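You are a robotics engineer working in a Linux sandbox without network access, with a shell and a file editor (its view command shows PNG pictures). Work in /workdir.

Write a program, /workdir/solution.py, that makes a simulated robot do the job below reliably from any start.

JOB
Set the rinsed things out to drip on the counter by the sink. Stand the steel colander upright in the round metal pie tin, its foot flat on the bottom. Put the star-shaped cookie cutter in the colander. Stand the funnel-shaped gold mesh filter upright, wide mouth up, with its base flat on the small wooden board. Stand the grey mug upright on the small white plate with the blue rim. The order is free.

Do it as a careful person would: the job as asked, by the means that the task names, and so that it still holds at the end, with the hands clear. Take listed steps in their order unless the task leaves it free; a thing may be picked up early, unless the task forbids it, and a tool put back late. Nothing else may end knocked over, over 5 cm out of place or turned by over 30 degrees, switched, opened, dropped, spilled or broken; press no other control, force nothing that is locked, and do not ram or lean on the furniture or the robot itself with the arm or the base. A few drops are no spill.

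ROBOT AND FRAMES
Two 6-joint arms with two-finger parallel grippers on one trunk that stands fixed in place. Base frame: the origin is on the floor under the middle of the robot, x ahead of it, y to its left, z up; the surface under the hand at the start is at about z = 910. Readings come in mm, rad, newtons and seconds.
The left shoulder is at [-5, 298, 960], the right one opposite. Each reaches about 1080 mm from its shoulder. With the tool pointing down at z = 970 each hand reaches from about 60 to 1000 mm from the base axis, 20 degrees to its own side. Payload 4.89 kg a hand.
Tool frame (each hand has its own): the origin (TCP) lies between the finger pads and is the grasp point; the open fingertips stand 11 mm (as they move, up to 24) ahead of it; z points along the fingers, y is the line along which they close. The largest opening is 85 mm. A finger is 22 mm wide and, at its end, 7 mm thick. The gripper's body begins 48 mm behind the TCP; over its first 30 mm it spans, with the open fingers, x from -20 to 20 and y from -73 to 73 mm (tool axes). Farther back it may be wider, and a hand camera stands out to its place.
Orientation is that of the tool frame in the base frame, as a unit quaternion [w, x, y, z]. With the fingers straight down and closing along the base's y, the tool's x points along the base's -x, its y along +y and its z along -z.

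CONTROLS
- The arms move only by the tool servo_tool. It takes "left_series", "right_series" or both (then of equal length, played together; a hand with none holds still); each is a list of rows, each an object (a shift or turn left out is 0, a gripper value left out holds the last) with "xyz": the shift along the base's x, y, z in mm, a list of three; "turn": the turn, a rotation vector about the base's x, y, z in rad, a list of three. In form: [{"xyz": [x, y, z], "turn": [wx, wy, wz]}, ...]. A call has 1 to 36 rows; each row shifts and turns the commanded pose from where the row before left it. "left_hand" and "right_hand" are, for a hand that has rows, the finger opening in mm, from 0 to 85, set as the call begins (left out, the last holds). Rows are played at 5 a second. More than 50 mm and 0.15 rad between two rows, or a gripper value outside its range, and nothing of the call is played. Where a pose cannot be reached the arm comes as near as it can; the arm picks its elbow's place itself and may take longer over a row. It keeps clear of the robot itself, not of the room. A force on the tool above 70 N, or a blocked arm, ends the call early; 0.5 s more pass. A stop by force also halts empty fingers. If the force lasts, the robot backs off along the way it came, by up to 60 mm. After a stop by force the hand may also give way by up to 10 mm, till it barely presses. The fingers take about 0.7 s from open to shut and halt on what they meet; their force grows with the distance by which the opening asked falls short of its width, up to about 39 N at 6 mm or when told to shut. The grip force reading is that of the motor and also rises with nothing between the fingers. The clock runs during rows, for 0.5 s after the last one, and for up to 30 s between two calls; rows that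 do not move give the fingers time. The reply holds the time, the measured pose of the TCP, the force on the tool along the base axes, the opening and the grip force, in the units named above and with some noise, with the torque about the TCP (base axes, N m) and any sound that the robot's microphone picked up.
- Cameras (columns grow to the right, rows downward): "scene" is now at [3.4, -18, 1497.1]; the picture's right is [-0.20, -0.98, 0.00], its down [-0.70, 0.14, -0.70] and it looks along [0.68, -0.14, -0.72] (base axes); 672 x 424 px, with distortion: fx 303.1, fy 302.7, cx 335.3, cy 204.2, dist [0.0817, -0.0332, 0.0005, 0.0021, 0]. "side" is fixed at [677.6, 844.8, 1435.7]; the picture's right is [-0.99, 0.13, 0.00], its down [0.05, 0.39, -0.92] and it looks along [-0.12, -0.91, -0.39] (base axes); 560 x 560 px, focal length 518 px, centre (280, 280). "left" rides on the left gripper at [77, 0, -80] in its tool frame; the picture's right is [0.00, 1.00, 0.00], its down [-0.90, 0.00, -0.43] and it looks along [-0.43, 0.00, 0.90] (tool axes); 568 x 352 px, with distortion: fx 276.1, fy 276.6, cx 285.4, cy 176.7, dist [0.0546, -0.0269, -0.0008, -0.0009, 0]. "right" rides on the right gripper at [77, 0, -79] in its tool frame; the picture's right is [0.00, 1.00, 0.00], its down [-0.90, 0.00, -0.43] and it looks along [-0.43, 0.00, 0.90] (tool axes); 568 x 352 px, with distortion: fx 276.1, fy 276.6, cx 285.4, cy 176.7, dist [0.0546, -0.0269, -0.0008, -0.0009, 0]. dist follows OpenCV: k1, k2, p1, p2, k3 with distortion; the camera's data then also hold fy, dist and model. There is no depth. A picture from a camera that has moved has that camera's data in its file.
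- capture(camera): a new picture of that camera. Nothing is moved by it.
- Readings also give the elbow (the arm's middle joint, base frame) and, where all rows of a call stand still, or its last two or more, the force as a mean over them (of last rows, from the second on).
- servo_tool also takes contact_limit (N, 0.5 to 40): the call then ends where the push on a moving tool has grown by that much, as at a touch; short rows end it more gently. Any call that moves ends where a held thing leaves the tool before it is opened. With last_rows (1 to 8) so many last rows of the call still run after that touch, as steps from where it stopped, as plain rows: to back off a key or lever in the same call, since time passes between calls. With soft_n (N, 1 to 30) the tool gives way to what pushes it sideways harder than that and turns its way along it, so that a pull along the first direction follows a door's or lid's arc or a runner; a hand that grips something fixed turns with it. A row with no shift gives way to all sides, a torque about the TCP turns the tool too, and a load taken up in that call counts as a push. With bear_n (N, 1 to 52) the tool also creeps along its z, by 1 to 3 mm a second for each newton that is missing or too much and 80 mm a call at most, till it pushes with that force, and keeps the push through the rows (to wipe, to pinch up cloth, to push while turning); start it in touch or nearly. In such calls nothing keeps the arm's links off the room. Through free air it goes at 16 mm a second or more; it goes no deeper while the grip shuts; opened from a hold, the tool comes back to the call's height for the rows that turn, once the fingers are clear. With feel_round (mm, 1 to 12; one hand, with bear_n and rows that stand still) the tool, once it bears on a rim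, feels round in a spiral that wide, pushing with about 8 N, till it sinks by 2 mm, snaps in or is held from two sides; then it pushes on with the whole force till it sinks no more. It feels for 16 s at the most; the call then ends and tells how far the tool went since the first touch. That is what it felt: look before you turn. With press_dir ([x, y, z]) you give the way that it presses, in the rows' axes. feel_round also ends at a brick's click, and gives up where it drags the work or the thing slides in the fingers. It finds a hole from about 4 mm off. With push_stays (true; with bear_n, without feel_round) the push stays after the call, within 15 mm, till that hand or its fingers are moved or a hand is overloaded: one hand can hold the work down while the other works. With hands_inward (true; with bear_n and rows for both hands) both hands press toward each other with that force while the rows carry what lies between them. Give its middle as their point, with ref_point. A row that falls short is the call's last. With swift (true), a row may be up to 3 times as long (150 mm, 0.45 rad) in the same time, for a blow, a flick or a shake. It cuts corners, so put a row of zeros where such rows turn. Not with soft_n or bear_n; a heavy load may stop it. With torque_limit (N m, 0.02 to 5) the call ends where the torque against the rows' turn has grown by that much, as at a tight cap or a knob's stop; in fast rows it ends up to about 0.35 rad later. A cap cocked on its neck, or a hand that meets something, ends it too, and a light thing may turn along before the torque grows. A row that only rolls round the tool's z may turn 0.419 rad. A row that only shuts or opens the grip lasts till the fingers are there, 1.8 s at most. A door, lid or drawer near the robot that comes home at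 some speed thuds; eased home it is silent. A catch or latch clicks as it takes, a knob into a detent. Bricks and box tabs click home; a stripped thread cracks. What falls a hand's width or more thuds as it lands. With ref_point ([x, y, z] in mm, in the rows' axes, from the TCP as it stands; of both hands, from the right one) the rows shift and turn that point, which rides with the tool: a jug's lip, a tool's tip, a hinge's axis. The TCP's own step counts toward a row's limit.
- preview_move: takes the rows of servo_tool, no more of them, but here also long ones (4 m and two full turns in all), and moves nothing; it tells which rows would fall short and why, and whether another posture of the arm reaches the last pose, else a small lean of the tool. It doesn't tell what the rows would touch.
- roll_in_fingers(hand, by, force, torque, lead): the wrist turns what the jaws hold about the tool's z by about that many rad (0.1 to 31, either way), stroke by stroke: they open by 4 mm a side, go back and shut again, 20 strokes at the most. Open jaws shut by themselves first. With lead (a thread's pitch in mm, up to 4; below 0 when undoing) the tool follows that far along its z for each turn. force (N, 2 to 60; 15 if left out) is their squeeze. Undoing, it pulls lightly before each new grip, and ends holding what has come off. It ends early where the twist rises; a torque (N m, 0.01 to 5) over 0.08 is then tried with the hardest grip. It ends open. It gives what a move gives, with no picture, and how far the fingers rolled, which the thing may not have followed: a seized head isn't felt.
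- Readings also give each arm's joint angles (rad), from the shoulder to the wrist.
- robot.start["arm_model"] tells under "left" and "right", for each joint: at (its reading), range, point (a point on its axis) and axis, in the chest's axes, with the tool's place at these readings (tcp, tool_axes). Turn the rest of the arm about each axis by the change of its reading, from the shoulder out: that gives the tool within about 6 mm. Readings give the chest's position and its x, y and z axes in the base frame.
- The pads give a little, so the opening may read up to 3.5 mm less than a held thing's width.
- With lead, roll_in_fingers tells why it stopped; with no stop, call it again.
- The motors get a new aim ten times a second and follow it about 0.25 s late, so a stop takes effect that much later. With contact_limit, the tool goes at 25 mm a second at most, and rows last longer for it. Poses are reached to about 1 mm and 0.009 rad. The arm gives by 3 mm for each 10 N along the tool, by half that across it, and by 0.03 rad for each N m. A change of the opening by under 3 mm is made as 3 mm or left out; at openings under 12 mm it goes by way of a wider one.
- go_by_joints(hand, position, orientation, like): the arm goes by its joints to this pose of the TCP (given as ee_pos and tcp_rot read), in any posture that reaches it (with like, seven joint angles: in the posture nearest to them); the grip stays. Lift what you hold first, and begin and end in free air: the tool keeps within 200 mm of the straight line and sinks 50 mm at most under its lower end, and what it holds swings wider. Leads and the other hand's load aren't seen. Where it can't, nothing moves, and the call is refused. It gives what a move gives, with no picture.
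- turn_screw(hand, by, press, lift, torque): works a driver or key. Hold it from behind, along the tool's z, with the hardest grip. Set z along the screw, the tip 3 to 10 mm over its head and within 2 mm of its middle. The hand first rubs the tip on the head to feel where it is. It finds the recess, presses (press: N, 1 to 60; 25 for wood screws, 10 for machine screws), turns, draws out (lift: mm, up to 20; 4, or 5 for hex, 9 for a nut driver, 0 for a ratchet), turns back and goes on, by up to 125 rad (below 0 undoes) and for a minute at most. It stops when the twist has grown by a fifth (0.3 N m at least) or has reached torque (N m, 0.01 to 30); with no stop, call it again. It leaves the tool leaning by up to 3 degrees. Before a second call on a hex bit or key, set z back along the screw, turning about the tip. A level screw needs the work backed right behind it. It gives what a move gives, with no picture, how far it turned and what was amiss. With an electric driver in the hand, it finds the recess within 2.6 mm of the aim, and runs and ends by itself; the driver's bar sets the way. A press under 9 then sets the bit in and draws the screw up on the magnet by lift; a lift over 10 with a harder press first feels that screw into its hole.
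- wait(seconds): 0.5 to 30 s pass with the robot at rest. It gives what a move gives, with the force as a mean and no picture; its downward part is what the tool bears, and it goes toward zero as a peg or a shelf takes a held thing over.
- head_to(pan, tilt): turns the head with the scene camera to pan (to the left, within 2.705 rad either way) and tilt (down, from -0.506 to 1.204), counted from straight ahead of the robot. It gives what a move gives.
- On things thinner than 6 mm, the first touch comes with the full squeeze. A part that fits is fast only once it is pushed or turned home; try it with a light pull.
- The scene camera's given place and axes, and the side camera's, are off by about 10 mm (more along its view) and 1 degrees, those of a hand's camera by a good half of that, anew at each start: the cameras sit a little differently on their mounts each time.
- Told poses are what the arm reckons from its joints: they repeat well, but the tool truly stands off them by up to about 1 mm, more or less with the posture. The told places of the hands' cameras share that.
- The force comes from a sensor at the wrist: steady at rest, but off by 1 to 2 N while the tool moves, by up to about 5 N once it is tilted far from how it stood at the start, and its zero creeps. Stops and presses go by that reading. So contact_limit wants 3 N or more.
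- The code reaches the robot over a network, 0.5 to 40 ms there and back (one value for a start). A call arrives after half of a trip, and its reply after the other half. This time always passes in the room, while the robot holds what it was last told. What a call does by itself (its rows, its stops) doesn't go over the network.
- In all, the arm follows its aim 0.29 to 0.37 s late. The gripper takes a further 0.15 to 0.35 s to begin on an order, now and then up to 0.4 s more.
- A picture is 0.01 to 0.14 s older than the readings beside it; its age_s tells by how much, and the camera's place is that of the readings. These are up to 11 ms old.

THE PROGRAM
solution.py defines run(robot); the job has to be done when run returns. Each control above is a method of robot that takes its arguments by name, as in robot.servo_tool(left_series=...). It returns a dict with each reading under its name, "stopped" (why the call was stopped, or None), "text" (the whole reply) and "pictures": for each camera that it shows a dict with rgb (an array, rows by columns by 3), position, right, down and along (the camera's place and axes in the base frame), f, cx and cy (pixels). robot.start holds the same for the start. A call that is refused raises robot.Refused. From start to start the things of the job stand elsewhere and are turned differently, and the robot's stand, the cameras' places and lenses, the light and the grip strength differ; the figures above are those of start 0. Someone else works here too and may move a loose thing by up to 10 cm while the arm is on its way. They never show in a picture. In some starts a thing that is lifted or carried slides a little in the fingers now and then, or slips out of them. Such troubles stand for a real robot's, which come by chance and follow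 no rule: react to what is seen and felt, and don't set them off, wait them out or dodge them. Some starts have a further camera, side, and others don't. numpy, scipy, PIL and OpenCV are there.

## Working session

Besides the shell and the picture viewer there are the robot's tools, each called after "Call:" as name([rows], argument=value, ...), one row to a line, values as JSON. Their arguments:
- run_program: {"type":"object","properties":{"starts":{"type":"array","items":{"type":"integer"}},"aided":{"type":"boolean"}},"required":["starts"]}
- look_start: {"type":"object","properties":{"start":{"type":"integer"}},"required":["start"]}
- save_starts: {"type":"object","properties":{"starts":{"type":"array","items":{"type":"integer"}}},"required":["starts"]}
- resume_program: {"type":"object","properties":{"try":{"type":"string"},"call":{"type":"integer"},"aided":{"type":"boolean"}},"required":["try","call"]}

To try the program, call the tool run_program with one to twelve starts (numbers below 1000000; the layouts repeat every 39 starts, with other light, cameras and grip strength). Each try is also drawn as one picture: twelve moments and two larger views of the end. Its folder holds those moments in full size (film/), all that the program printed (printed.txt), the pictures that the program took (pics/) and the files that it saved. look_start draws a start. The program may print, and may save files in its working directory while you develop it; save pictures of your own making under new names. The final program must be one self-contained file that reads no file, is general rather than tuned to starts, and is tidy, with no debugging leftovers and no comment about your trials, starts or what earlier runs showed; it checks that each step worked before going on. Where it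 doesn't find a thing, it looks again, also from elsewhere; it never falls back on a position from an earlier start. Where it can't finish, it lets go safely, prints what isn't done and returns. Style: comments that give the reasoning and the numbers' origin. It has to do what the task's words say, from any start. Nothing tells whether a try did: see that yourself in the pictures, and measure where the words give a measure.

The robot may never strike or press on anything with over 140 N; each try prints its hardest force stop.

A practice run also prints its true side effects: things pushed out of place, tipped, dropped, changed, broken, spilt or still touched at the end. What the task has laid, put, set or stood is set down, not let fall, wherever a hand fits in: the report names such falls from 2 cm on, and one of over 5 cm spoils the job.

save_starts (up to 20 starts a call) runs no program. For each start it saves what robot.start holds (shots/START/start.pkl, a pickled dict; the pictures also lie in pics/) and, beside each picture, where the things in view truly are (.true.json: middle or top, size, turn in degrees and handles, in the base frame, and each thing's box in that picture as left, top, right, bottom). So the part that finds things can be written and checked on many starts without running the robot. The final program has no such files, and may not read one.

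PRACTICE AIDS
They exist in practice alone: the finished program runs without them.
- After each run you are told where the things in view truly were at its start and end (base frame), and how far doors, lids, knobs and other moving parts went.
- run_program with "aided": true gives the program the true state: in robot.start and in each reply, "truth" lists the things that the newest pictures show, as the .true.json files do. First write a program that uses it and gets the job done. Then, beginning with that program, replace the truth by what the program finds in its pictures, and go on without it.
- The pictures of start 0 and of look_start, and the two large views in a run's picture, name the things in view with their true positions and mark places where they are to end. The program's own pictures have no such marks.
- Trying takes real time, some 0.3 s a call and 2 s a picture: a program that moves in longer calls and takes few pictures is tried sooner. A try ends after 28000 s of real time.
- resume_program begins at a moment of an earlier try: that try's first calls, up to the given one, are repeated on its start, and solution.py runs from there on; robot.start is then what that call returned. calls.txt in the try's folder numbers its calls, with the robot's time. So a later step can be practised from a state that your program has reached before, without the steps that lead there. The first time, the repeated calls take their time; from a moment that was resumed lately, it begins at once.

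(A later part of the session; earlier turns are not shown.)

```bash
cd /workdir/dev; cat parts/p5_plan.py parts/p6_rig.py
```

```text
# ---------------------------------------------------------------- planning

SAFE_GAP = 10.0              # on top of the ample balls; the kitchen is placed to about 3 mm
TIGHT_GAP = 4.0              # the least that is accepted where a thing is taken or set down
JOINT_MM = np.array([750, 750, 480, 300, 260, 110.0])   # how far the hand moves for a rad
STANCE_MM = np.array([1, 1, 1, 300.0])                  # the same for x, y, z and yaw of a load
NUDGE = 100.0                # how far someone else may move a thing
dice = np.random.default_rng(0)


class Route:
    """Finds a cheap chain of straight legs with room along it, from a start to a goal."""

    def __init__(self, start, goal, room_of, toll_of, scale):
        self.ends, self.room_of, self.toll_of, self.scale = np.array([start, goal]), room_of, toll_of, scale
        self.end_gaps = np.nan_to_num(room_of(self.ends), neginf=SAFE_GAP)

    def far(self, a, b):
        return np.linalg.norm((a - b) * self.scale, axis=-1)

    def tight(self, states):
        """Where room is short.  The ends may be tight; the gap asked for grows away from them."""
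        asked = self.end_gaps - 1.5 + 0.1 * self.far(states[:, None], self.ends)
        return self.room_of(states) < np.minimum(asked.min(1), SAFE_GAP)

    def reach(self, a, b):
        """How far one gets from a toward b, in steps of 12 mm."""
        states = np.linspace(a, b, int(self.far(a, b) / 12) + 2)
        for first in range(1, len(states), 16):
            tight = self.tight(states[first:first + 16])
            if tight.any():
                return states[max(first + tight.argmax() - 2, 0)]
        return b

    def cheapest(self, nodes, clear, tries):
        """The route from the first node to the last, or None; clear names legs known to be so.

        A leg costs its length times the mean toll on it, and 120 mm for the halt.  It is
        only checked once it lies on the cheapest route.
        """
        toll = self.toll_of(np.linspace(nodes[:, None], nodes, 7)).mean(0)
        cost = self.far(nodes[:, None], nodes) * toll + 120
        for _ in range(tries):
            length, before = dijkstra(cost, indices=0, return_predecessors=True)
            if np.isinf(length[-1]):
                break
            route = [len(nodes) - 1]
            while route[0]:
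                route.insert(0, before[route[0]])
            for i, j in zip(route, route[1:]):
                if (i, j) not in clear and self.far(self.reach(nodes[i], nodes[j]), nodes[j]) > 0:
                    cost[i, j] = cost[j, i] = np.inf
                    break
                clear.add((i, j))
            else:
                return nodes[route]
        return None

    def explore(self, hints, stray):
        """Grow clear legs from both ends, toward hints and at random, till the two trees meet."""
        trees = [[[end]] for end in self.ends]       # a branch is the list of states from its root
        for count in range(1500):
            first, second = trees[count % 2], trees[1 - count % 2]
            aim = dice.choice(hints if count % 3 == 0 else [branch[-1] for branch in first])
            aim = stray(aim, dice.choice([0.2, 0.5, 1]))
            for tree in (first, second):
                branch = min(tree, key=lambda branch: self.far(branch[-1], aim))
                aim = self.reach(branch[-1], aim)
                tree.append(branch + [aim])
            if self.far(first[-1][-1], second[-1][-1]) == 0:
                return np.array(trees[0][-1] + trees[1][-1][-2::-1])
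        raise NoRoom("there is no clear way")

    def by(self, hints, stray):
        """A route by some of these waypoints if they do, else one from a random search."""
        free = hints[~self.tight(hints)]
        route = self.cheapest(np.vstack([self.ends[0], free, self.ends[1]]), set(), 150)
        if route is None:
            nodes = self.explore(hints, stray)
            route = self.cheapest(nodes, {(i, i + 1) for i in range(len(nodes))}, len(nodes)**2)
        return route


def plan_swing(world, hand, goal, width):
    """Joint angles that take an empty hand to the goal, while it opens or shuts to this width.

    It keeps high where it can, since a thing may have been moved since it was seen.
    """
    start, opening = world.arms[hand]

    def room_of(joints):
        return np.min([world.room(hand, joints, each) for each in {round(opening), round(width)}], 0)

    def toll_of(joints):
        return 1 + np.maximum(COUNTER + 170 - arm_at(hand, joints)[0][..., 2, 3], 0) / 30

    def stray(joints, share):
        # Mostly level steps of the tool: the narrow ways lead under the wall cabinet.
        tool, step = arm_at(hand, joints)[0], share * dice.normal(size=7)
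        axes = turn(0.25 * step[3:6]) @ tool[:3, :3] @ yawed(0.6 * step[6])
        return joints_for(hand, pose(tool[:3, 3] + step[:3] * [110, 110, 50], axes))

    ends = arm_at(hand, np.array([start, goal]))[0]
    hints = [shifted(backed(ends, back), [-near, 0, up]) for back, near, up in
             ((70, 0, 0), (140, 0, 0), (0, 0, 70), (0, 0, 140), (40, 120, 40), (60, 240, 60))]
    return Route(start, goal, room_of, toll_of, JOINT_MM).by(joints_for(hand, np.concatenate(hints)), stray)


def plan_carry(world, load, start, goal, target):
    """Stances that take a load to the goal: upright, and never over a basin or the floor.

    It stays low, so that it lands on its foot if it slips out, but it rises over the
    target's rim before it gets to where the target may have been moved.
    """
    low = COUNTER + lift_for(load.thing)

    def room_of(stances):
        room = world.room(load.hand, joints_for(load.hand, load.tool_at(stances)), load.grip.closed,
                          load, alone=True)
        places = stances[:, :3]
        safe = world.over((0, WALL, -640, SINK[3]), places) & ~world.over(BASINS, places, 10)
        return np.where(safe, room, -np.inf)

    def toll_of(stances):
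        near = (np.linalg.norm(stances[..., :2] - goal[:2], axis=-1)
                < target.radius + load.thing.foot + NUDGE)
        return (1 + np.maximum(stances[..., 2] - low, 0) / 40
                + near * np.maximum(goal[2] - stances[..., 2], 0) / 8)

    aside = np.r_[np.cross(UP, unit((goal - start)[:3])), 0]
    hints = [np.r_[between[:2], height, between[3]] + offset * aside
             for between in np.linspace(start, goal, 6)
             for height in {max(start[2], low), goal[2], low + 34, low + 70, low + 126}
             for offset in ((0, -90, 90, -180, 180) if height < low + 40 else (0,))]
    return Route(start, goal, room_of, toll_of, STANCE_MM).by(
        np.array(hints), lambda stance, share: stance + share * dice.normal(size=4) * [90, 90, 25, 0.5])


def lift_for(thing):
    """How far a thing is raised: so that it is still clear of the counter when it has sunk."""
    return SAG[thing.name] + SAFE_GAP + 3


def way_up(thing):
    """The poses of a thing as it is raised off what it may lean on and then righted; its last stance."""
    footing = thing.footing
    rise = lift_for(thing) + thing.foot * np.sin(min(lean(footing), rad(20)))
    stance = thing.stance + [0, 0, rise, 0]
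    shares = np.linspace(1, 0, int((lean(footing) + rad(17)) / rad(20)) + 1)
    tilts = turn(np.outer(shares, turn_between(yawed(stance[3]), footing[:3, :3])))
    return pose(stance[:3], tilts @ yawed(stance[3])) @ thing.rest, stance


def rim_grips(thing, radius, wall_lean, depth, thickness, opening, slants):
    """Pinches of the wall at the rim, one finger inside.

    The fingers lie along the wall, which leans out by wall_lean, and may slant within
    its plane: that is how the wrist gets low enough for the wall cabinet.
    """
    grips = []
    for angle, slant, flip in itertools.product(rad(np.arange(0, 360, 12)), rad(slants), (1, -1)):
        out, round_ = level(angle), level(angle + np.pi / 2)
        down = -np.sin(wall_lean) * out - np.cos(wall_lean) * UP
        y = flip * (np.cos(wall_lean) * out - np.sin(wall_lean) * UP)
        z = np.cos(slant) * down + np.sin(slant) * round_
        # The links 39.5 mm behind the tips are 39 mm wide.  Only the colander's wall is flat
        # enough to pass between them; other rims must stay 4 mm clear.
        sunk = depth if depth > 39.5 else min(depth, 39.5 - (4 + 19.5 * abs(np.sin(slant))) / np.cos(slant))
        # Flat pads bridge the curved wall over this chord; its middle goes on the angle.
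        first, last = -11 / np.cos(slant), sunk * abs(np.sin(slant)) + 11 * np.cos(slant)
        bow = (last - first)**2 / (8 * radius)
        crossing = ((radius - bow / 2) * out + thing.height * UP
                    - np.sign(slant) * (first + last) / 2 * round_)
        if len(thing.handles) and cdist([crossing], thing.handles).min() < 36:
            continue
        tool = pose(crossing + (sunk - fingertip(thickness)) * z, np.c_[np.cross(y, z), y, z])
        way_in = sunk + 11 * abs(np.tan(slant)) + 20
        grips.append(Grip(tool, opening, thickness + bow, way_in, 10 * slant**2))
    return grips


def star_grips():
    """One pad on a point of the star and one in the notch opposite, 3 or 8 mm over its foot."""
    grips = []
    for point, slant, high, flip in itertools.product(
            range(5), rad([0, 15, -15, 30, -30, 40, -40]), (3, 8), (1, -1)):
        out = level(point * 2 * np.pi / 5)
        y, z = flip * out, np.sin(slant) * np.cross(UP, out) - np.cos(slant) * UP
        tip = 4 * out + (high + 11 * abs(np.sin(slant))) * UP + 5 * z * [1, 1, 0]
        grips.append(Grip(pose(tip - fingertip(52) * z, np.c_[np.cross(y, z), y, z]),
                          76.0, 52.0, 50.0, 10 * slant**2 + 2 * (high - 3)))
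    return grips


def edge_grips():
    """For the cutter on its edge: a pad on each face, from a point to just past the middle."""
    grips = []
    for point, slant, flip in itertools.product(range(5), rad([0, 14, -14, 28, -28]), (1, -1)):
        y, z = flip * UP, -level(point * 2 * np.pi / 5 + slant)
        grips.append(Grip(pose(10 * UP + (4 - fingertip(20)) * z, np.c_[np.cross(y, z), y, z]),
                          44.0, 20.0, 55.0, 20 * slant**2))
    return grips


def grips_for(thing):
    if thing.name == "cutter":
        return star_grips() if lean(thing.pose) < rad(60) else edge_grips()
    if thing.name == "colander":
        return rim_grips(thing, 116.0, rad(17), 46.0, 5.0, 44.0, [0, 15, -15])
    if thing.name == "filter":
        return rim_grips(thing, 54.8, rad(25.7), 27.0, 2.0, 30.0, [0, 20, -20, 32, -32, 42, -42])
    return rim_grips(thing, 37.6, 0.0, 27.0, 4.0, 34.0, [0, 25, -25, 35, -35, 41, -41, 47, -47, 52, -52])


def backed(tool, by):
    return tool @ pose(-np.multiply.outer(by, UP))


def seat(target):
    """Where the foot of a thing goes on a target."""
    return target.place + target.floor * UP


def least_room(world, hand, tools, width, **how):
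    """The room at tool poses of any batch shape; those out of reach are not worked out."""
    joints = joints_for(hand, tools)
    room, within = np.full(joints.shape[:-1], -np.inf), spare(joints) > 0
    if within.any():
        room[within] = np.concatenate([world.room(hand, part, width, alone=True, **how) for part in
                                       np.array_split(joints[within], within.sum() // 300 + 1)])
    return room


def room_to_take(world, hand, thing, grips):
    """For each grip the room on the way in and on the way up."""
    tools, opening = np.array([grip.tool for grip in grips]), grips[0].opening
    lengths = np.array([grip.way_in for grip in grips])
    way = [backed(thing.pose @ tools, share * lengths) for share in (0, 0.4, 1)]
    room = least_room(world, hand, np.array(way), opening, at=[thing.name]).min(0)
    way = way_up(thing)[0][:, None] @ tools
    room = np.minimum(room, least_room(world, hand, way, opening, at=[thing.name], but=[thing]).min(0))
    pads = apply(thing.pose @ tools, hand_balls(opening)[:PADS, :3])
    grounded = (pads[..., 2] - world.ground(pads)).min(-1) < 3.5     # the middles of 4.5 mm balls
    return np.where(grounded | rolls_over(joints_for(hand, way)), -np.inf, room)


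def rolls_over(way):
    """Whether the wrist would have to pass the end of its roll along a way of joint angles."""
    return (np.abs(np.diff(way[..., 5], axis=0)) > 2).any(0)


def ways_to_set(world, load, target):
    """Stances just over the target from which a load can be set down, and what each is worth."""
    hand, grip, start = load.hand, load.grip, load.thing.stance
    clearance = target.height - target.floor + lift_for(load.thing)
    yaws = start[3] + rad(np.arange(-180, 181, 15))
    stances = np.c_[np.tile(seat(target), (len(yaws), 1)), yaws]
    tools = load.tool_at(stances)
    at = [target.name, load.thing.name]
    room = least_room(world, hand, np.array([shifted(tools, share * clearance * UP)
                                             for share in (0, 0.5, 1)]),
                      grip.closed, load=load, at=at).min(0)
    if room.max() > 0:
        room = np.minimum(room, least_room(world, hand, np.array([tools, backed(tools, grip.way_in)]),
                                           grip.opening, at=at, but=[load.thing]).min(0))
    way = joints_for(hand, load.tool_at(np.linspace(start, stances, 12)))
    room[rolls_over(way)] = -np.inf
    value = worth(room, way[-1]) - 3 * np.abs(yaws - start[3])
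    return stances + [0, 0, clearance, 0], np.where(room < TIGHT_GAP, -np.inf, value)


def worth(room, joints):
    """Room counts up to 25 mm; joints are better kept 0.3 rad inside their range."""
    return np.minimum(room, 25) - 20 * np.maximum(0.3 - spare(joints), 0)


def plan_delivery(world, load, target, start):
    """A way for a load from this stance to just over the target."""
    stances, value = ways_to_set(world, load, target)
    for i in np.argsort(-value)[:min(2, np.isfinite(value).sum())]:
        with contextlib.suppress(NoRoom):
            return plan_carry(world, load, start, stances[i], target)
    raise NoRoom(f"there is no room to take the {load.thing.name} to the {target.name}")


def plan_loads(world, thing, target):
    """Yields hands and grips that can take a thing and set it on the target, the best first."""
    grips = grips_for(thing)
    yield from best_loads(world, thing, target, grips)
    # Where a neighbour stands close, the fingers are opened only 5 mm to each side.
    narrow = max(grip.closed for grip in grips) + 10 + 8 * (thing.name == "colander")
    yield from best_loads(world, thing, target, [replace(grip, opening=narrow) for grip in grips])


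def best_loads(world, thing, target, grips):
    plans = []
    for hand in INWARD:
        room = room_to_take(world, hand, thing, grips)
        joints = joints_for(hand, thing.pose @ np.array([grip.tool for grip in grips]))
        taking = worth(room, joints) - [grip.awkward for grip in grips]
        for i in np.argsort(-taking)[:90]:
            if room[i] < TIGHT_GAP or (len(plans) > 8 and taking[i] + 25 < max(p[0] for p in plans)):
                continue
            load = Load(thing, hand, grips[i])
            setting = ways_to_set(world, load, target)[1].max()
            if np.isfinite(setting):
                plans.append((taking[i] + setting, load))
    for _, load in sorted(plans, key=lambda plan: -plan[0])[:6]:
        with contextlib.suppress(NoRoom):
            plan_delivery(world, load, target, way_up(thing)[1])
            yield load


def plan_look(world, hand, point, distance, slant, not_from):
    """(worth, tool pose) of the best look at a point from this far, about this far off plumb."""
    axes = np.array([yawed(way) @ turn([0, -tilt, 0]) @ np.diag([-1.0, 1, -1]) @ yawed(roll)
                     for tilt in rad([0, 15, 30, 45, 60])
                     for way in (rad(np.arange(0, 360, 20)) if tilt else [0.0])
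                     for roll in rad(np.arange(0, 360, 20))])
    # The point goes 7 degrees above the picture's middle, away from the fingers.
    sight = axes @ CAMERA_AXES @ unit(np.array([0, -0.12, 1]))
    axes, sight = axes[sight[:, 2] < -0.6], sight[sight[:, 2] < -0.6]
    eyes = point - distance * sight
    tools = pose(eyes - axes @ CAMERA_PLACE, axes)
    room, joints = least_room(world, hand, tools, FULL_OPEN), joints_for(hand, tools)
    travel = np.linalg.norm((joints - world.arms[hand][0]) * JOINT_MM, axis=-1)
    score = worth(room, joints) - 25 * np.abs(np.arccos(-sight[:, 2]) - slant) - travel / 120
    for eye in not_from:
        score -= 30 * np.exp(-np.linalg.norm(eyes - eye, axis=-1) / 70)
    score[room < SAFE_GAP] = -np.inf
    return score.max(), tools[score.argmax()]


# ---------------------------------------------------------------- moving

# Paces in mm and rad a row, of which there are five a second (the limit is 50 and 0.15).
BRISK, STEADY, SLOW, CREEP = (42.0, 0.13), (20.0, 0.08), (8.0, 0.04), (1.5, 0.02)
TOUCH = 4.0                  # N; the reading of a moving tool is off by up to 2


class Rig:
    """The robot, driven by the poses of its tools.  One arm is out at a time."""

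    def __init__(self, robot, world):
        self.robot, self.world = robot, world
        self.note(robot.start)

    def note(self, reply):
        self.reply = reply
        self.world.arms = {hand: (joints_for(hand, self.tool(hand)), self.width(hand))
                           for hand in INWARD}

    def tool(self, hand):
        axes = Rotation.from_quat(np.roll(self.reply[hand + "_tcp_rot"], -1)).as_matrix()
        return pose(self.reply[hand + "_ee_pos"], axes)

    def width(self, hand):
        return float(np.clip(self.reply[hand + "_width"], 0, FULL_OPEN))

    def picture(self, camera):
        return self.robot.capture(camera=camera)["pictures"][camera]

    def play(self, hand, tools, **options):
        """One row for each tool pose; returns why the call stopped early, or None."""
        rows = [{"xyz": (b[:3, 3] - a[:3, 3]).tolist(),
                 "turn": turn_between(a[:3, :3], b[:3, :3]).tolist()}
                for a, b in zip([self.tool(hand), *tools], tools)]
        self.note(self.robot.servo_tool(**{hand + "_series": rows}, **options))
        if "left the tool" in (self.reply["stopped"] or ""):
            raise Slipped(f"what the {hand} hand held has slipped out")
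        return self.reply["stopped"]

    def open_to(self, hand, width):
        self.play(hand, [self.tool(hand)], **{hand + "_hand": float(width)})

    def follow(self, hand, tool_at, pace, **options):
        """Go along tool_at(0 to 1), easing in and out; returns why it stopped early, or None."""
        probe = tool_at(np.linspace(0, 1, 13))
        # Also small corrections, which are not planned, must keep off the furniture.
        room = self.world.room(hand, joints_for(hand, probe), self.width(hand),
                               at=["worktop"], but=self.world.known())
        if room.min() < min(room[0], 2) - 2:
            raise NoRoom(f"the {hand} arm would come too near the furniture")
        need = max((np.array(apart(a, b)) / pace).max() for a, b in zip(probe, probe[1:]))
        count = int(np.ceil(12 * need)) + 2
        steps = np.minimum(np.minimum(np.arange(count) + 1, count - np.arange(count)), 3)
        tools = tool_at(np.cumsum(steps) / steps.sum())
        for part in np.array_split(tools, (count + 35) // 36):
            if self.play(hand, part, **options):
                return self.reply["stopped"]
            # A row out of reach is not reported as a stop.
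            shift, twist = apart(self.tool(hand), part[-1])
            if shift > 6 or twist > 0.05:
                raise Trouble(f"the {hand} hand fell {shift:.0f} mm and {twist:.2f} rad short")
        return None

    def glide(self, hand, goal, pace=SLOW, **options):
        """Go straight to a tool pose; returns why it stopped early, or None."""
        start = self.tool(hand)
        shift, twist = goal[:3, 3] - start[:3, 3], turn_between(start[:3, :3], goal[:3, :3])
        return self.follow(hand, lambda share: pose(start[:3, 3] + np.outer(share, shift),
                                                    turn(np.outer(share, twist)) @ start[:3, :3]),
                           pace, **options)

    def travel(self, hand, path, tool_of, pace, **options):
        """Go along the legs of a planned path."""
        for a, b in zip(path, path[1:]):
            stopped = self.follow(hand, lambda share: tool_of(a + np.outer(share, b - a)),
                                  pace, **options)
            if stopped:
                raise Trouble(f"the {hand} arm was stopped on its way: {stopped}")

    def swing(self, hand, goal, width):
        """Take an empty hand to these joint angles by a clear way."""
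        start = self.world.arms[hand][0]
        if np.abs((goal - start) * JOINT_MM).max() < 8 and abs(self.width(hand) - width) < 3:
            return
        path = plan_swing(self.world, hand, goal, width)
        self.travel(hand, path, lambda joints: arm_at(hand, joints)[0], BRISK,
                    **{hand + "_hand": float(width)})

    def park(self, hand):
        self.swing(hand, PARKED, self.width(hand))

    def go(self, hand, tool, width=FULL_OPEN):
        """Take an empty hand to a tool pose, once the other one is out of the way."""
        for other in INWARD.keys() - {hand}:
            self.park(other)
        self.swing(hand, joints_for(hand, tool), width)
```

```bash
cd /workdir/dev; cat parts/p7_eyes.py
```

```text
# ---------------------------------------------------------------- looking

# Spots (kitchen frame) whose pictures, from 300 mm, cover the counter and the sink's ledge.
SURVEY = [(520, 860), (470, 540), (170, 600), (170, 200), (440, 170)]
SECOND_SURVEY = [(310, 330), (310, 30), (310, 700), (500, 340), (90, 400), (520, 760)]
WORK_AREA = (10, 600, -120, 1000)
NEARBY = 150.0               # a thing that was moved or has fallen is first sought this far round
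# How far a fitted pose may stray (x, y, z, turns): a camera on its mount, as the task tells
# it, and a load about the middle of the pads' hold.
ON_MOUNT, IN_PINCH = (3, 3, 7, .011, .011, .011), (2, 1, 3, .1, .1, .02)
ASKEW = rad(2.5)             # leans are seen to 1 degree


def unsure(thing, where, turning=()):
    """The unknown pose of a thing that keeps its level; a round outline tells no yaw."""
    return Unknown(where, (6, 6, 0.5, 0, 0, 0.15 * (thing.name in (*YAWS, *turning))))


class Eyes:
    """Keeps the world's poses up to date from the hand cameras."""

    def __init__(self, rig, world):
        self.rig, self.world = rig, world
        self.mounts = {hand: Unknown(np.eye(4), ON_MOUNT) for hand in INWARD}
        self.pads = []       # sightings of the pads, which tie each camera to its fingers
        self.vouched = set()  # things that were missed in a close look, yet had not moved

    def snap(self, hand):
        """A new picture, with the robot's own parts masked out."""
        view = View(self.rig.picture(hand), self.mounts[hand],
                    self.rig.tool(hand), self.rig.width(hand))
        self.mask_robot(view, hand)
        return view

    def mask_robot(self, view, hand):
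        fingers, mask = hand_balls(view.width), 0 * view.blocked
        fingers = fingers[fingers[:, 0] < 40]
        view.paint_balls(mask, apply(view.tool, fingers[:, :3]), fingers[:, 3])
        for other in INWARD.keys() - {hand}:
            view.paint_balls(mask, *arm_balls(other, *self.world.arms[other])[1:])
        view.blocked = cv2.dilate(mask, np.ones((5, 5)))

    def mask(self, view, height, but=()):
        """What hides a level in a view: the robot, and the things that stand higher."""
        mask = view.blocked.copy()
        for thing in self.world.known():
            points = apply(thing.pose, thing.hull * [1.06, 1.06, 1.02])
            if thing not in but and points[:, 2].max() > height + 2:
                points[:, 2] = np.maximum(points[:, 2], height)
                view.paint_hull(mask, apply(inv(view.pose), points))
                view.paint_balls(mask, apply(thing.pose, thing.handles), [8.0] * len(thing.handles))
        return mask

    def find_kitchen(self):
        """Place the kitchen before any arm moves, since the wall cabinet hangs at hand height."""
        views = [self.snap(hand) for hand in INWARD]
        for view, hand in zip(views, INWARD):
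            fit_mount(view)
            self.pads.append(Sighting(view, Unknown(view.tool), pad_outline(view.width),
                                      0 * view.blocked))
            self.mask_robot(view, hand)
        yaws, total = rad(np.arange(-10, 11, 2)), 0
        for view in views + [View(self.rig.picture("scene"), Unknown(np.eye(4)))]:
            chart = Chart([view], self.mask, np.eye(4), (0, 1200, -1500, 1200), 5.0)
            # The cameras disagree by up to 15 mm.
            total = total + ndimage.maximum_filter(chart.search(KITCHEN_OUTLINE, 0, yaws), (1, 7, 7))
        score, self.world.kitchen = chart.peaks(ndimage.gaussian_filter(total, (0.7, 1.5, 1.5)), 0, yaws)[0]
        self.adjust(views, (16, 12, 10, 8, 6, 5, 4))
        return views

    def adjust(self, views, reaches):
        """Fit the kitchen, the things found so far and the cameras' mounts to all pictures."""
        kitchen = Unknown(self.world.kitchen, (15, 15, 0, 0, 0, .03))
        things = {thing: unsure(thing, thing.pose) for thing in self.world.known()}
        sightings = [Sighting(view, kitchen, KITCHEN_OUTLINE, self.mask(view, COUNTER))
                     for view in views]
        for thing, unknown in things.items():
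            sightings += self.sightings(thing, unknown, views)
        fit(sightings + self.pads, [kitchen, *things.values(), *self.mounts.values()], reaches)
        self.world.kitchen = kitchen.pose
        for thing, unknown in things.items():
            thing.pose = unknown.pose

    def sightings(self, thing, unknown, views, outline=None):
        outline = outline or OUTLINES[thing.name]
        top = apply(unknown.pose, outline.points)[:, 2].mean()
        but = [thing, self.world.holder(thing, unknown.pose[:3, 3])]
        return [Sighting(view, unknown, outline, self.mask(view, top, but)) for view in views]

    def search(self, thing, views, area):
        """The likeliest upright poses of a thing in an area of the kitchen: one for each level."""
        world, outline, poses = self.world, OUTLINES[thing.name], []
        yaws = YAWS.get(thing.name, [0.0])
        for holder, ground, within in world.levels(thing):
            limits = np.c_[area, within]
            limits = np.r_[limits[0].max(), limits[1].min(), limits[2].max(), limits[3].min()]
            if (limits[::2] >= limits[1::2]).any():
                continue
            chart = Chart(views, lambda view, height: self.mask(view, height, [thing, holder]),
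                          world.kitchen, limits + (thing.radius + 8) * np.array([-1, 1, -1, 1]))
            allowed = world.over(limits, chart.places) & world.free_for(thing, chart.places, holder)
            poses += chart.peaks(allowed * chart.search(outline, ground, yaws), ground, yaws, 5)
        return sorted(poses, key=lambda peak: -peak[0])[:6]

    def believe(self, thing, sightings, credible, flat=True):
        """How far over its threshold (1) the credit for a thing is."""
        score = credit(sightings) / credible[thing.name]
        holder = self.world.holder(thing, sightings[0].what.pose[:3, 3])
        if thing.name == "cutter" and flat and holder is not self.world.things["colander"]:
            return min(score, darkness(sightings) / 0.3)
        return score

    def find(self, thing, views, area=WORK_AREA):
        """Search an area for a thing; where it is found, it gets that pose."""
        found = []
        for _, guess in self.search(thing, views, area):
            unknown = unsure(thing, guess)
            sightings = self.sightings(thing, unknown, views)
            fit(sightings, [unknown])
            found.append((self.believe(thing, sightings, CREDIBLE), unknown.pose))
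        score, where = max(found, key=lambda one: one[0], default=(0, None))
        self.note("find", thing, score, where)
        if score >= 1:
            self.adopt(thing, where, views)
        return score >= 1

    def find_askew(self, thing, views, place):
        """Search round a place for a thing in any attitude; this takes pictures from three sides."""
        but, found = [thing, *self.world.holders(thing)], []

        def refine(guess):
            unknown = Unknown(guess, (6, 6, 6, .12, .12, 0.15 * (thing.name in YAWS)))
            for reaches in (np.array([1.6, 1.3, 1]) * (2 + thing.radius / 25), (3, 2.5, 2, 2)):
                sightings = [Sighting(view, unknown, close_outline(thing, unknown.pose, view, False),
                                      self.mask(view, guess[2, 3] + thing.height / 2, but))
                             for view in views]
                fit(sightings, [unknown], reaches)
            found.append((credit(sightings, doubt=1) / CREDIBLE_ASKEW[thing.name], unknown.pose))
            return max(found, key=lambda one: one[0])

        guesses = askew_guesses(thing, views, lambda view, height: self.mask(view, height, but),
                                place, NEARBY)
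        for guess in guesses[:20]:
            score, where = refine(guess)
        rim = pose(thing.height * UP)
        for _ in range(20):              # a fit may have caught the wrong edge of the rim
            shake = pose(3 * dice.normal(size=3), turn(4 / thing.radius * dice.normal(size=3)))
            score, where = refine(where @ rim @ shake @ inv(rim))
        self.note("askew", thing, score, where)
        if score < 1 or lean(where) < ASKEW:
            if self.find(thing, views, self.around(*((place, NEARBY) if score < 1 else (where[:3, 3], 10)))):
                return True
        if score >= 1:
            self.adopt(thing, where, views)
        return score >= 1

    def adopt(self, thing, where, views):
        """Give a thing the pose at which it was found."""
        self.vouched.discard(thing)
        if thing.pose is None:
            thing.pose = where
        elif thing in self.world.doubted and apart(thing.pose, where)[0] < 8:
            self.vouched.add(thing)
        if thing.name not in YAWS:
            where = where @ pose(axes=yawed(heading(thing.pose) - heading(where)))
        if thing.name == "cutter":
            thing.rest = thing.resting(yawed(-heading(where)) @ where[:3, :3])
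        self.world.move(thing, where)
        self.world.doubted.discard(thing)
        self.turn_to_handle(thing, views)

    def turn_to_handle(self, thing, views):
        """Turn a round thing to where its handles are seen; tells whether that is plain."""
        if thing.name not in HANDLES:
            return True
        sightings = self.sightings(thing, Unknown(thing.pose), views, HANDLES[thing.name])
        for sighting in sightings:
            sighting.view.paint_hull(sighting.mask, apply(
                inv(sighting.view.pose) @ thing.pose, ring(thing.radius + 1, thing.height)))
        yaws = rad(np.arange(0, 360 if thing.name == "mug" else 180, 2))
        turns = pose(axes=yawed(yaws))
        scores = sum(trust(s) * s.view.match(s.outline, thing.pose @ turns, s.mask)[0]
                     for s in sightings) / len(HANDLES[thing.name].points)
        thing.pose = thing.pose @ turns[scores.argmax()]
        self.note("handle", thing, scores.max() - np.roll(scores, -scores.argmax())[12:-12].max(), thing.pose)
        return scores.max() > np.roll(scores, -scores.argmax())[12:-12].max() + 0.12

    def confirm(self, thing, view):
        """Whether a thing stands within 6 mm of where it is thought to; corrects its place.

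        One picture tells little about a lean or a height, so these are kept.
        """
        spot, upright = pose(thing.pose[:3, 3], yawed(heading(thing.pose))), lean(thing.pose) < ASKEW
        attitude, unknown = inv(spot) @ thing.pose, unsure(thing, spot, ["mug"] * bool(upright))
        sightings = self.sightings(thing, unknown, [view],
                                   close_outline(thing, thing.pose, view).moved(attitude))
        if thing.name == "cutter":       # its points are too close together for a plain fit
            near = np.arange(-5, 5.1, 1)
            settle(sightings, changes(near, near, [0], [0], [0], rad(np.arange(-32, 33, 8))))
        else:
            fit(sightings, [unknown], (6, 5, 4, 3, 2.5, 2, 2))
        score = self.believe(thing, sightings, CREDIBLE_CLOSE, upright)
        if thing.name == "board":        # moved along its length, it would still show its long edges
            slid = changes([0], np.arange(-NUDGE, NUDGE + 1, 4), [0], [0], [0], [0])
            score *= credit(sightings, slid).max() < 1.1 * credit(sightings)
        self.note("confirm", thing, score, unknown.pose @ attitude)
        if score < 1:
            return thing in self.vouched
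        thing.pose = unknown.pose @ attitude
        return True

    def follow_load(self, load, view):
        """Find how the load has sagged, slid or swung in the fingers; tells whether it is seen."""
        thing, pinch = load.thing, view.tool @ pose(14 * UP)
        held, down = inv(pinch) @ view.tool @ load.in_hand, -pinch[2, :3]
        # It slides in the plane of the pads, and its weight turns it about the pinch.
        slides, sags = unit(down * [1, 0, 1]), unit(np.cross(held[:3, 3], down))
        slips = [pinch @ pose(slide * slides, turn(rad(sag) * sags)) for slide in (0, 7, 14, 21)
                 for sag in range(0, 20 if thing.name == "colander" else 10, 5)]
        score, where = 1.0, pinch @ held         # the pads hide the cutter
        if thing.name == "colander":
            share, where = track_holes(thing, *load.sight, view, slips @ held)
            score = share / 0.22                 # chance makes up to 0.18 of the holes agree
        elif thing.name != "cutter":
            outline, score = close_outline(thing, where, view).moved(held), 0.0
            for slip in slips:
                unknown = Unknown(slip, IN_PINCH)
                sightings = [Sighting(view, unknown, outline, view.blocked)]
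                fit(sightings, [unknown], (8, 6, 5, 4, 3, 2, 2))
                # A slide has to be borne out better than no change.
                borne = credit(sightings) / (0.6 * CREDIBLE[thing.name]) - apart(slip, pinch)[0] / 50
                if borne > score:
                    score, where = borne, unknown.pose @ held
        self.note("load", thing, score, where)
        if score >= 1:
            load.in_hand, load.sight = inv(view.tool) @ where, (view, where)
        self.world.move(thing, view.tool @ load.in_hand)
        return score >= 1

    def around(self, place, reach):
        x, y, _ = self.world.in_kitchen(place)
        return x - reach, x + reach, y - reach, y + reach

    def look_at(self, point, distance=300, slant=0.0, not_from=()):
        """A picture of a point, by the hand that gets the best view that is not a known one."""
        eyes = [view.pose[:3, 3] for view in not_from]
        options = {hand: plan_look(self.world, hand, point, distance, slant, eyes) for hand in INWARD}
        hand = max(options, key=lambda hand: options[hand][0])
        if not np.isfinite(options[hand][0]):
            raise Trouble("no hand can get a view")
        self.rig.go(hand, options[hand][1])
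        return self.snap(hand)

    def look_closely(self, thing, not_from=()):
        """A near picture of a thing.  It takes a slant to see the cutter's wall, or the tin under the colander."""
        return self.look_at(thing.place + thing.height / 2 * UP, 185 + 0.7 * thing.radius,
                            rad(42 if thing.name == "colander" else 22), not_from)

    def spots(self, places):
        return apply(self.world.kitchen, np.array([(x, y, COUNTER + 30) for x, y in places]))

    def survey(self):
        views = self.find_kitchen()
        for spot in self.spots(SURVEY):
            with contextlib.suppress(Trouble):
                views.append(self.look_at(spot))
        self.adjust(views, (8, 6, 5, 4, 3))
        things = [self.world.things[name] for name in OUTLINES]
        for spot in [*self.spots(SECOND_SURVEY), None]:
            if all([thing.pose is not None or self.find(thing, views) for thing in things]):
                break
            if spot is not None:
                with contextlib.suppress(Trouble):
                    views.append(self.look_at(spot, not_from=views))
        self.adjust(views, (4, 3, 2.5, 2, 2))
        self.world.surveyed = True
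        self.world.doubted = {thing for thing in things if thing.pose is None}
        for thing in self.world.known():
            self.make_sure_of_handle(thing, views)

    def make_sure_of_handle(self, thing, views):
        for _ in range(2):
            if self.turn_to_handle(thing, views):
                return
            views = views + [self.look_at(thing.place + thing.height * UP, 220, not_from=views)]
        self.turn_to_handle(thing, views)

    def seek(self, thing, place):
        """Look round a place for a thing, from up to three sides; tells whether it is found."""
        views, world = [], self.world
        for distance in (300, 230, 300):
            with contextlib.suppress(Trouble):
                views.append(self.look_at(place, distance, rad(22), views))
                if thing not in world.astray and self.find(thing, views, self.around(place, NEARBY)):
                    break
        else:
            if not (views and thing.name in GOALS and self.find_askew(thing, views, place)):
                return False
        self.make_sure_of_handle(thing, views)
        for holder in world.holders(thing):      # its fall may have pushed what it hit
            if thing in world.astray and holder.covers(thing.place, holder.radius + thing.radius):
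                self.find(holder, views, self.around(holder.place, 40))
        return True

    def hunt(self, thing):
        """Look for a thing where it was last seen, then everywhere."""
        last = [] if thing.pose is None else [thing.place + thing.height / 2 * UP]
        if not any(self.seek(thing, place) for place in [*last, *self.spots(SURVEY + SECOND_SURVEY)]):
            raise Stuck(f"the {thing.name} is nowhere to be seen")

    def note(self, *what):
        pass
```

```bash
cd /workdir/dev; cat parts/p8_job.py; cat rec.py x4.py mk.sh build.sh show.py t_x.py
```

```text
# ---------------------------------------------------------------- the job

# How far the middle of a thing may be from that of its holder: the flat bottom's radius less
# the foot's.  The cutter only has to be inside the bowl.
LEEWAY = {"colander": 9.0, "mug": 13.0, "filter": 38.0, "cutter": 60.0}
STRETCH = 140.0              # a load is looked at after so many mm
ROUNDS, TRIES = 4, 3


def in_place(thing, target):
    """Whether a thing stands flat on the bottom of its holder."""
    if thing.pose is None or target.pose is None:
        return False
    offset = thing.place - seat(target)
    # Heights are seen to 3 mm; a held cutter may hang lower than is known.  What is
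    # reckoned 10 mm under the bottom has been lowered in vain.
    above = 5 + SAG["cutter"] * (thing.name == "cutter")
    return (np.linalg.norm(offset[:2]) < LEEWAY[thing.name] and -10 < offset[2] < above
            and lean(thing.footing) < 2 * ASKEW)


def stretches(path):
    """The stances after the first along a path, with more put in where its legs are long."""
    return [stance for a, b in zip(path, path[1:]) for stance in
            np.linspace(a, b, int(np.linalg.norm((b - a) * STANCE_MM) / STRETCH) + 2)[1:]]


def hangs_at(thing, stance):
    return lean(thing.footing) < rad(3) and np.linalg.norm(thing.place - stance[:3]) < 5


class Errand:
    """One try at taking a thing to its holder."""

    def __init__(self, eyes, thing, target):
        self.eyes, self.rig, self.world = eyes, eyes.rig, eyes.world
        self.thing, self.target = thing, target
        self.load = self.view = None
        self.returning = False

    def do(self):
        thing, world = self.thing, self.world
        self.approach()
        world.doubted.add(thing)
        self.expect_thing()
        try:
            self.take()
            self.lift()
            self.set_on_target()
        except Trouble as trouble:
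            if self.load.trail:
                world.astray.add(thing)
                if not isinstance(trouble, Slipped):
                    self.put_back()
                self.reckon_at(world.ground(thing.place))
            raise
        finally:
            self.let_go()
        world.astray.discard(thing)
        self.reckon_at(seat(self.target)[2])
        self.expect_thing()
        if not in_place(thing, self.target):
            raise Trouble(f"the {thing.name} shifted when it was let go")
        world.doubted.discard(thing)

    def reckon_at(self, height):
        """Take it that the thing has come to stand at this height."""
        x, y, _, yaw = self.thing.stance
        self.world.move(self.thing, self.thing.pose_at(np.array([x, y, height, yaw])))

    def approach(self):
        """Choose a hand and a grip, and bring the open fingers before the thing."""
        for self.load in plan_loads(self.world, self.thing, self.target):
            grip = self.load.grip
            with contextlib.suppress(NoRoom):
                return self.rig.go(self.load.hand, backed(self.thing.pose @ grip.tool, grip.way_in),
                                   grip.opening)
        raise Stuck(f"no hand has room to take the {self.thing.name} to the {self.target.name}")

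    def expect_thing(self):
        self.view = self.eyes.snap(self.load.hand)
        if not self.eyes.confirm(self.thing, self.view):
            raise Trouble(f"the {self.thing.name} is not seen where it should be")

    def reach_in(self, *short):
        """Bring the open fingers to the grip, by way of stops that are so far short of it."""
        rig, hand = self.rig, self.load.hand
        for goal in backed(self.thing.pose @ self.load.grip.tool, np.array([*short, 0.0])):
            if apart(rig.tool(hand), goal)[0] > 3 and rig.glide(hand, goal, contact_limit=TOUCH):
                raise Trouble(f"the fingers met something on their way to the {self.thing.name}")

    def take(self):
        """Go round the wall with open fingers, look again, and shut them."""
        rig, thing, hand, grip = self.rig, self.thing, self.load.hand, self.load.grip
        self.reach_in(grip.way_in)
        self.expect_thing()
        self.reach_in()
        self.load.in_hand, self.load.sight = inv(rig.tool(hand)) @ thing.pose, (self.view, thing.pose)
        self.eyes.vouched.discard(thing)
        rig.open_to(hand, 0)
        if abs(rig.width(hand) - grip.closed) > 9:
            raise Trouble(f"the fingers shut to {rig.width(hand):.0f} mm on the {thing.name}")
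        self.look()

    def lift(self):
        """Raise the load, and right it if it leant or lay."""
        poses, stance = way_up(self.thing)
        self.load.trail.append(stance)
        for where in poses[:-1]:
            self.rig.glide(self.load.hand, where @ inv(self.load.in_hand))
            self.look()
        self.hold_at(stance)

    def look(self):
        """Take a picture, and bring the pose of the load in the fingers up to date."""
        # Shut fingers read under 1 mm when empty, and 4 on the thinnest wall.
        if self.rig.width(self.load.hand) < max(2, self.load.grip.closed - 12):
            raise Slipped(f"the {self.thing.name} is not in the fingers")
        self.view = self.eyes.snap(self.load.hand)
        if not self.eyes.follow_load(self.load, self.view) and not self.returning:
            raise Trouble(f"the {self.thing.name} has shifted in the fingers, and it is not plain how")

    def shift(self, stance, pace, **options):
        """Move the load straight to a stance, and look."""
        load, start = self.load, self.thing.stance
        start[3] += 2 * np.pi * round((stance[3] - start[3]) / (2 * np.pi))     # the short way round
        try:
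            self.rig.travel(load.hand, [start, stance], load.tool_at, pace, **options)
        finally:
            self.world.move(self.thing, self.rig.tool(load.hand) @ load.in_hand)
        self.look()

    def hold_at(self, stance):
        """Bring the load upright to a stance close by; it may sag in the pinch meanwhile."""
        for _ in range(4):
            self.rig.glide(self.load.hand, self.load.tool_at(stance))
            self.look()
            if hangs_at(self.thing, stance):
                return
        raise Trouble(f"the {self.thing.name} does not stay level")

    def carry(self):
        """Bring the load over the target in stretches; where it has slid, level it and plan anew."""
        for _ in range(5):
            for stance in stretches(plan_delivery(self.world, self.load, self.target, self.thing.stance)):
                self.shift(stance, STEADY)
                self.load.trail.append(stance)
                if not hangs_at(self.thing, stance):
                    self.hold_at(stance)
                    break
            else:
                return
        raise Trouble(f"the {self.thing.name} keeps sliding in the fingers")

    def lower(self, foot):
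        """Bring the load upright over this place and down till it touches, the last of it creeping."""
        load, now = self.load, self.thing.stance
        for height, pace in ((now[2], SLOW), (foot[2] + load.sag, SLOW), (foot[2] - 12, CREEP)):
            goal = load.tool_at(np.r_[foot[:2], min(height, now[2]), now[3]])
            if self.rig.glide(load.hand, goal, pace, contact_limit=TOUCH):
                break
        self.world.move(self.thing, self.rig.tool(load.hand) @ load.in_hand)
        self.look()
        self.eyes.note("touch", self.thing, self.thing.place[2] - foot[2], self.thing.pose)

    def set_on_target(self):
        """Carry the load over the target and lower it till it stands there, still held."""
        thing, target = self.thing, self.target
        for _ in range(4):
            self.carry()
            if self.eyes.confirm(target, self.view):
                hover = thing.stance
                self.lower(seat(target))
                # From inside the colander its rim is out of sight, but it cannot have left then.
                seen = target.name == "colander" or self.eyes.confirm(target, self.view)
                if seen and in_place(thing, target):
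                    return
                self.hold_at(np.r_[thing.place[:2], hover[2:]])
            self.regain_target()
        raise Trouble(f"the {thing.name} does not come to stand on the {target.name}")

    def regain_target(self):
        """Find a target that may have been moved; the load backs away if it blocks the view."""
        trail, area = self.load.trail, self.eyes.around(self.target.place, NUDGE + 30)
        self.world.doubted.add(self.target)
        while not self.eyes.find(self.target, [self.view], area):
            if len(trail) < 2:
                raise Trouble(f"the {self.target.name} is not seen where it should be")
            trail.pop()
            self.shift(trail[-1], SLOW, contact_limit=TOUCH)

    def put_back(self):
        """Feel back along the way that the load came, and set it down where it stood."""
        self.returning = True
        with contextlib.suppress(Trouble):
            self.look()
            for stance in self.load.trail[::-1]:
                self.shift(stance, SLOW, contact_limit=TOUCH)
        with contextlib.suppress(Trouble):
            self.look()
            self.lower(np.r_[self.thing.place[:2], self.world.ground(self.thing.place)])

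    def let_go(self):
        """Open, and draw the fingers out the way they came, as far as there is room."""
        rig, hand, grip = self.rig, self.load.hand, self.load.grip
        with contextlib.suppress(Slipped):
            rig.open_to(hand, grip.opening)
        for share in (1, 0.7, 0.4):
            with contextlib.suppress(NoRoom):
                return rig.glide(hand, backed(rig.tool(hand), share * grip.way_in), contact_limit=2 * TOUCH)


class Job:
    def __init__(self, robot):
        self.world = World()
        self.rig = Rig(robot, self.world)
        self.eyes = Eyes(self.rig, self.world)
        self.pairs = [(self.world.things[name], self.world.things[goal]) for name, goal in GOALS.items()]

    def left_to_do(self):
        return [(thing, target) for thing, target in self.pairs
                if self.world.doubted & {thing, target} or not in_place(thing, target)]

    def attend_to(self, thing, target):
        """Get a thing onto its holder; after any trouble, look anew and try again."""
        for _ in range(TRIES):
            try:
                for each in (thing, target):
                    if each in self.world.doubted:
                        self.eyes.hunt(each)
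                # What fell into its place is taken up once more and set down.
                if thing in self.world.astray or not in_place(thing, target):
                    Errand(self.eyes, thing, target).do()
                return
            except Stuck as trouble:
                return print(f"{trouble}; it has to wait")
            except Trouble as trouble:
                print(f"{trouble}; looking again")

    def inspect(self):
        """A fresh look at all that is thought to be done: it may have been moved since."""
        self.eyes.vouched.clear()
        for thing, target in self.pairs:
            if (thing, target) not in self.left_to_do():
                view = self.eyes.look_closely(thing)
                # The colander is looked at in its own turn.
                for each in (thing,) if target.name in GOALS else (target, thing):
                    if not self.eyes.confirm(each, view):
                        self.world.doubted.add(each)

    def work(self):
        self.eyes.survey()
        for _ in range(ROUNDS):
            for thing, target in self.left_to_do():
                self.attend_to(thing, target)
            self.inspect()
            if not self.left_to_do():
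                return


def run(robot):
    job = Job(robot)
    try:
        job.work()
    except (Trouble, robot.Refused) as trouble:
        print("stopped:", trouble)
    for hand in INWARD:
        with contextlib.suppress(Trouble, robot.Refused):
            job.rig.park(hand)
    for thing, target in job.left_to_do():
        print(f"not done: the {thing.name} is not known to be on the {target.name}")


# ======== development only
import pickle, time
class Rec:
    def __init__(s,r): s.r=r; s.start=r.start; s.Refused=r.Refused; s.shots=[]; s.log=[]; s.truth={}; s.see(r.start)
    def see(s,o):
        for t in (o.get('truth') or []): s.truth[t['name']]=t
    def __getattr__(s,n):
        f=getattr(s.r,n)
        def g(**k):
            o=f(**k); s.last=o; s.see(o)
            s.log.append((n,{a:b for a,b in k.items()},{a:b for a,b in o.items() if a not in('pictures',)}))
            if n=='capture':
                p=dict(o['pictures'][k['camera']]); p['cam']=k['camera']; p['reply']={a:b for a,b in o.items() if a!='pictures'}; p['call']=len(s.log); s.shots.append(p)
            return o
        return g
    def save(s): pickle.dump((s.shots,s.log),open('rec.pkl','wb'))

NAME={'colander':'colander','pie tin':'pie tin','star cookie cutter':'cutter','mesh filter cone':'filter','small board':'board','grey mug':'mug','side plate':'plate'}
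_run=run
def run(robot):
    r=Rec(robot); notes=[]; lines=[]
    def note(self,kind,thing,score,T):
        t={NAME.get(n):v for n,v in r.truth.items()}.get(thing.name); s=f'#{len(r.log)} p{len(r.shots)-1} {kind} {thing.name} {score:.2f}'
        if T is not None:
            s+=f' at {np.round(T[:3,3],1).tolist()} yaw {np.degrees(heading(T)):.0f} lean {np.degrees(lean(T)):.1f}'
            if t:
                c=apply(T,np.array([[{'mug':18.7,'cutter':0}.get(thing.name,0),0,t['size'][2]/2]]))[0]
                s+=f" err {np.round(c-t['centre'],1).tolist()} true yaw {t['yaw']:.0f} tilt {t['tilt']}"
        lines.append(s); notes.append((kind,thing.name,score,T,len(r.shots)-1,len(r.log),{n:x.pose for n,x in self.world.things.items()},{h:m.pose for h,m in self.mounts.items()},self.world.kitchen))
    Eyes.note=note
    play=Rig.play
    def play2(self,hand,tools,**o):
        try: return play(self,hand,tools,**o)
        finally:
            R=self.reply; st=R['stopped']
            lines.append(f"#{len(r.log)} t{R['t']} {hand[0]} n{len(tools)} {o if o else ''} -> {R[hand+'_ee_pos']} F{R[hand+'_contact_force']} w{R[hand+'_width']} {st or ''} {R.get('sound') or ''}")
    Rig.play=play2
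    try: _run(r)
    finally:
        r.save(); pickle.dump(notes,open('notes.pkl','wb')); open('trace.txt','w').write('\n'.join(lines)+'\n')
#!/bin/bash
cd /workdir; bash dev/build.sh; cat dev/tmpmod.py dev/rec.py dev/x4.py > solution.py; python -c "import solution"
#!/bin/bash
cd /workdir; cat dev/parts/p[0-9]*.py > dev/tmpmod.py
from common import *
from mont import mont
def tpose(t):
    T=true_pose(t); return T
def views(d):
    S,L=load_rec(d); N=pickle.load(open(f'/workdir/runs/{d}/notes.pkl','rb')); mounts={h:M.Unknown(T,M.ON_MOUNT) for h,T in N[-1][7].items()}
    return S,L,N,mounts
def view(p,mounts):
    v=M.View(p,mounts[p['cam']],p['tool'],p['width']); v.rgb=p['rgb']; return v
if __name__=='__main__':
    d=sys.argv[1]; S,L,N,mounts=views(d); ims=[]; sc=float(sys.argv[3]) if len(sys.argv)>3 else 1; over=(sys.argv[4] if len(sys.argv)>4 else 'te')
    for k in eval(sys.argv[2]):
        p=S[k]; v=view(p,mounts); g=np.clip((p['rgb']/np.percentile(p['rgb'],98))**0.7*235,0,255).astype(np.uint8)
        im=cv2.resize(g,None,fx=sc,fy=sc,interpolation=cv2.INTER_CUBIC)
        if 't' in over:
            for n,t in p['truth'].items(): draw(im,v,M.OUTLINES[n],tpose(t),sc,(0,255,0))
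        if 'e' in over:
            for kind,n,score,T,shot,*_ in N:
                if shot==k and T is not None: draw(im,v,M.OUTLINES[n],T,sc,(255,0,0))
        cv2.putText(im,str(k),(4,16),0,.6,(255,255,0),2); ims.append(im[...,::-1].copy())
    mont(ims,'/workdir/dev/m1.png',2 if sc>1 or len(ims)<5 else 3,1)
from show import *
def state(d,call):
    S,L,N,mounts=views(d); note=[x for x in N if x[5]<=call][-1]
    w=M.World(); w.kitchen=note[8]; w.surveyed=True
    for nm,T in note[6].items(): w.things[nm].pose=T
    st=[o for n,a,o in L[:call] if 'left_ee_pos' in o][-1]
    w.arms={h:(M.joints_for(h,M.pose(st[h+'_ee_pos'],quat_to_R(st[h+'_tcp_rot']))),min(st[h+'_width'],85.)) for h in M.INWARD}
    return w,note,st,L
if __name__=='__main__':
    w,note,st,L=state(sys.argv[1],int(sys.argv[2])); th=w.things[sys.argv[3]]; tg=w.things[M.GOALS[th.name]]
    if len(sys.argv)>4: th.pose=note[3]
    print(np.round(th.pose[:3,2:].T,2),{n:t.place[:2].round().tolist() for n,t in w.things.items()},w.kitchen[:2,3])
    G=M.grips_for(th)
    for h in M.INWARD:
        room=M.room_to_take(w,h,th,G); tools=th.pose@np.array([g.tool for g in G]); r0=M.least_room(w,h,tools,G[0].opening,at=[th.name])
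        for i in np.argsort(-np.maximum(room,r0-30))[:6]:
            T=tools[i]; print(h,i,round(room[i],1),round(r0[i],1),np.degrees(np.pi-M.lean(T)).round(),why(w,h,T,G[i].opening),'|',why(w,h,M.backed(T,G[i].way_in),G[i].opening),'| up',why(w,h,M.way_up(th)[0][-1]@G[i].tool,30.),'| set', round(M.ways_to_set(w,M.Load(th,h,G[i]),tg)[1].max(),1))
```

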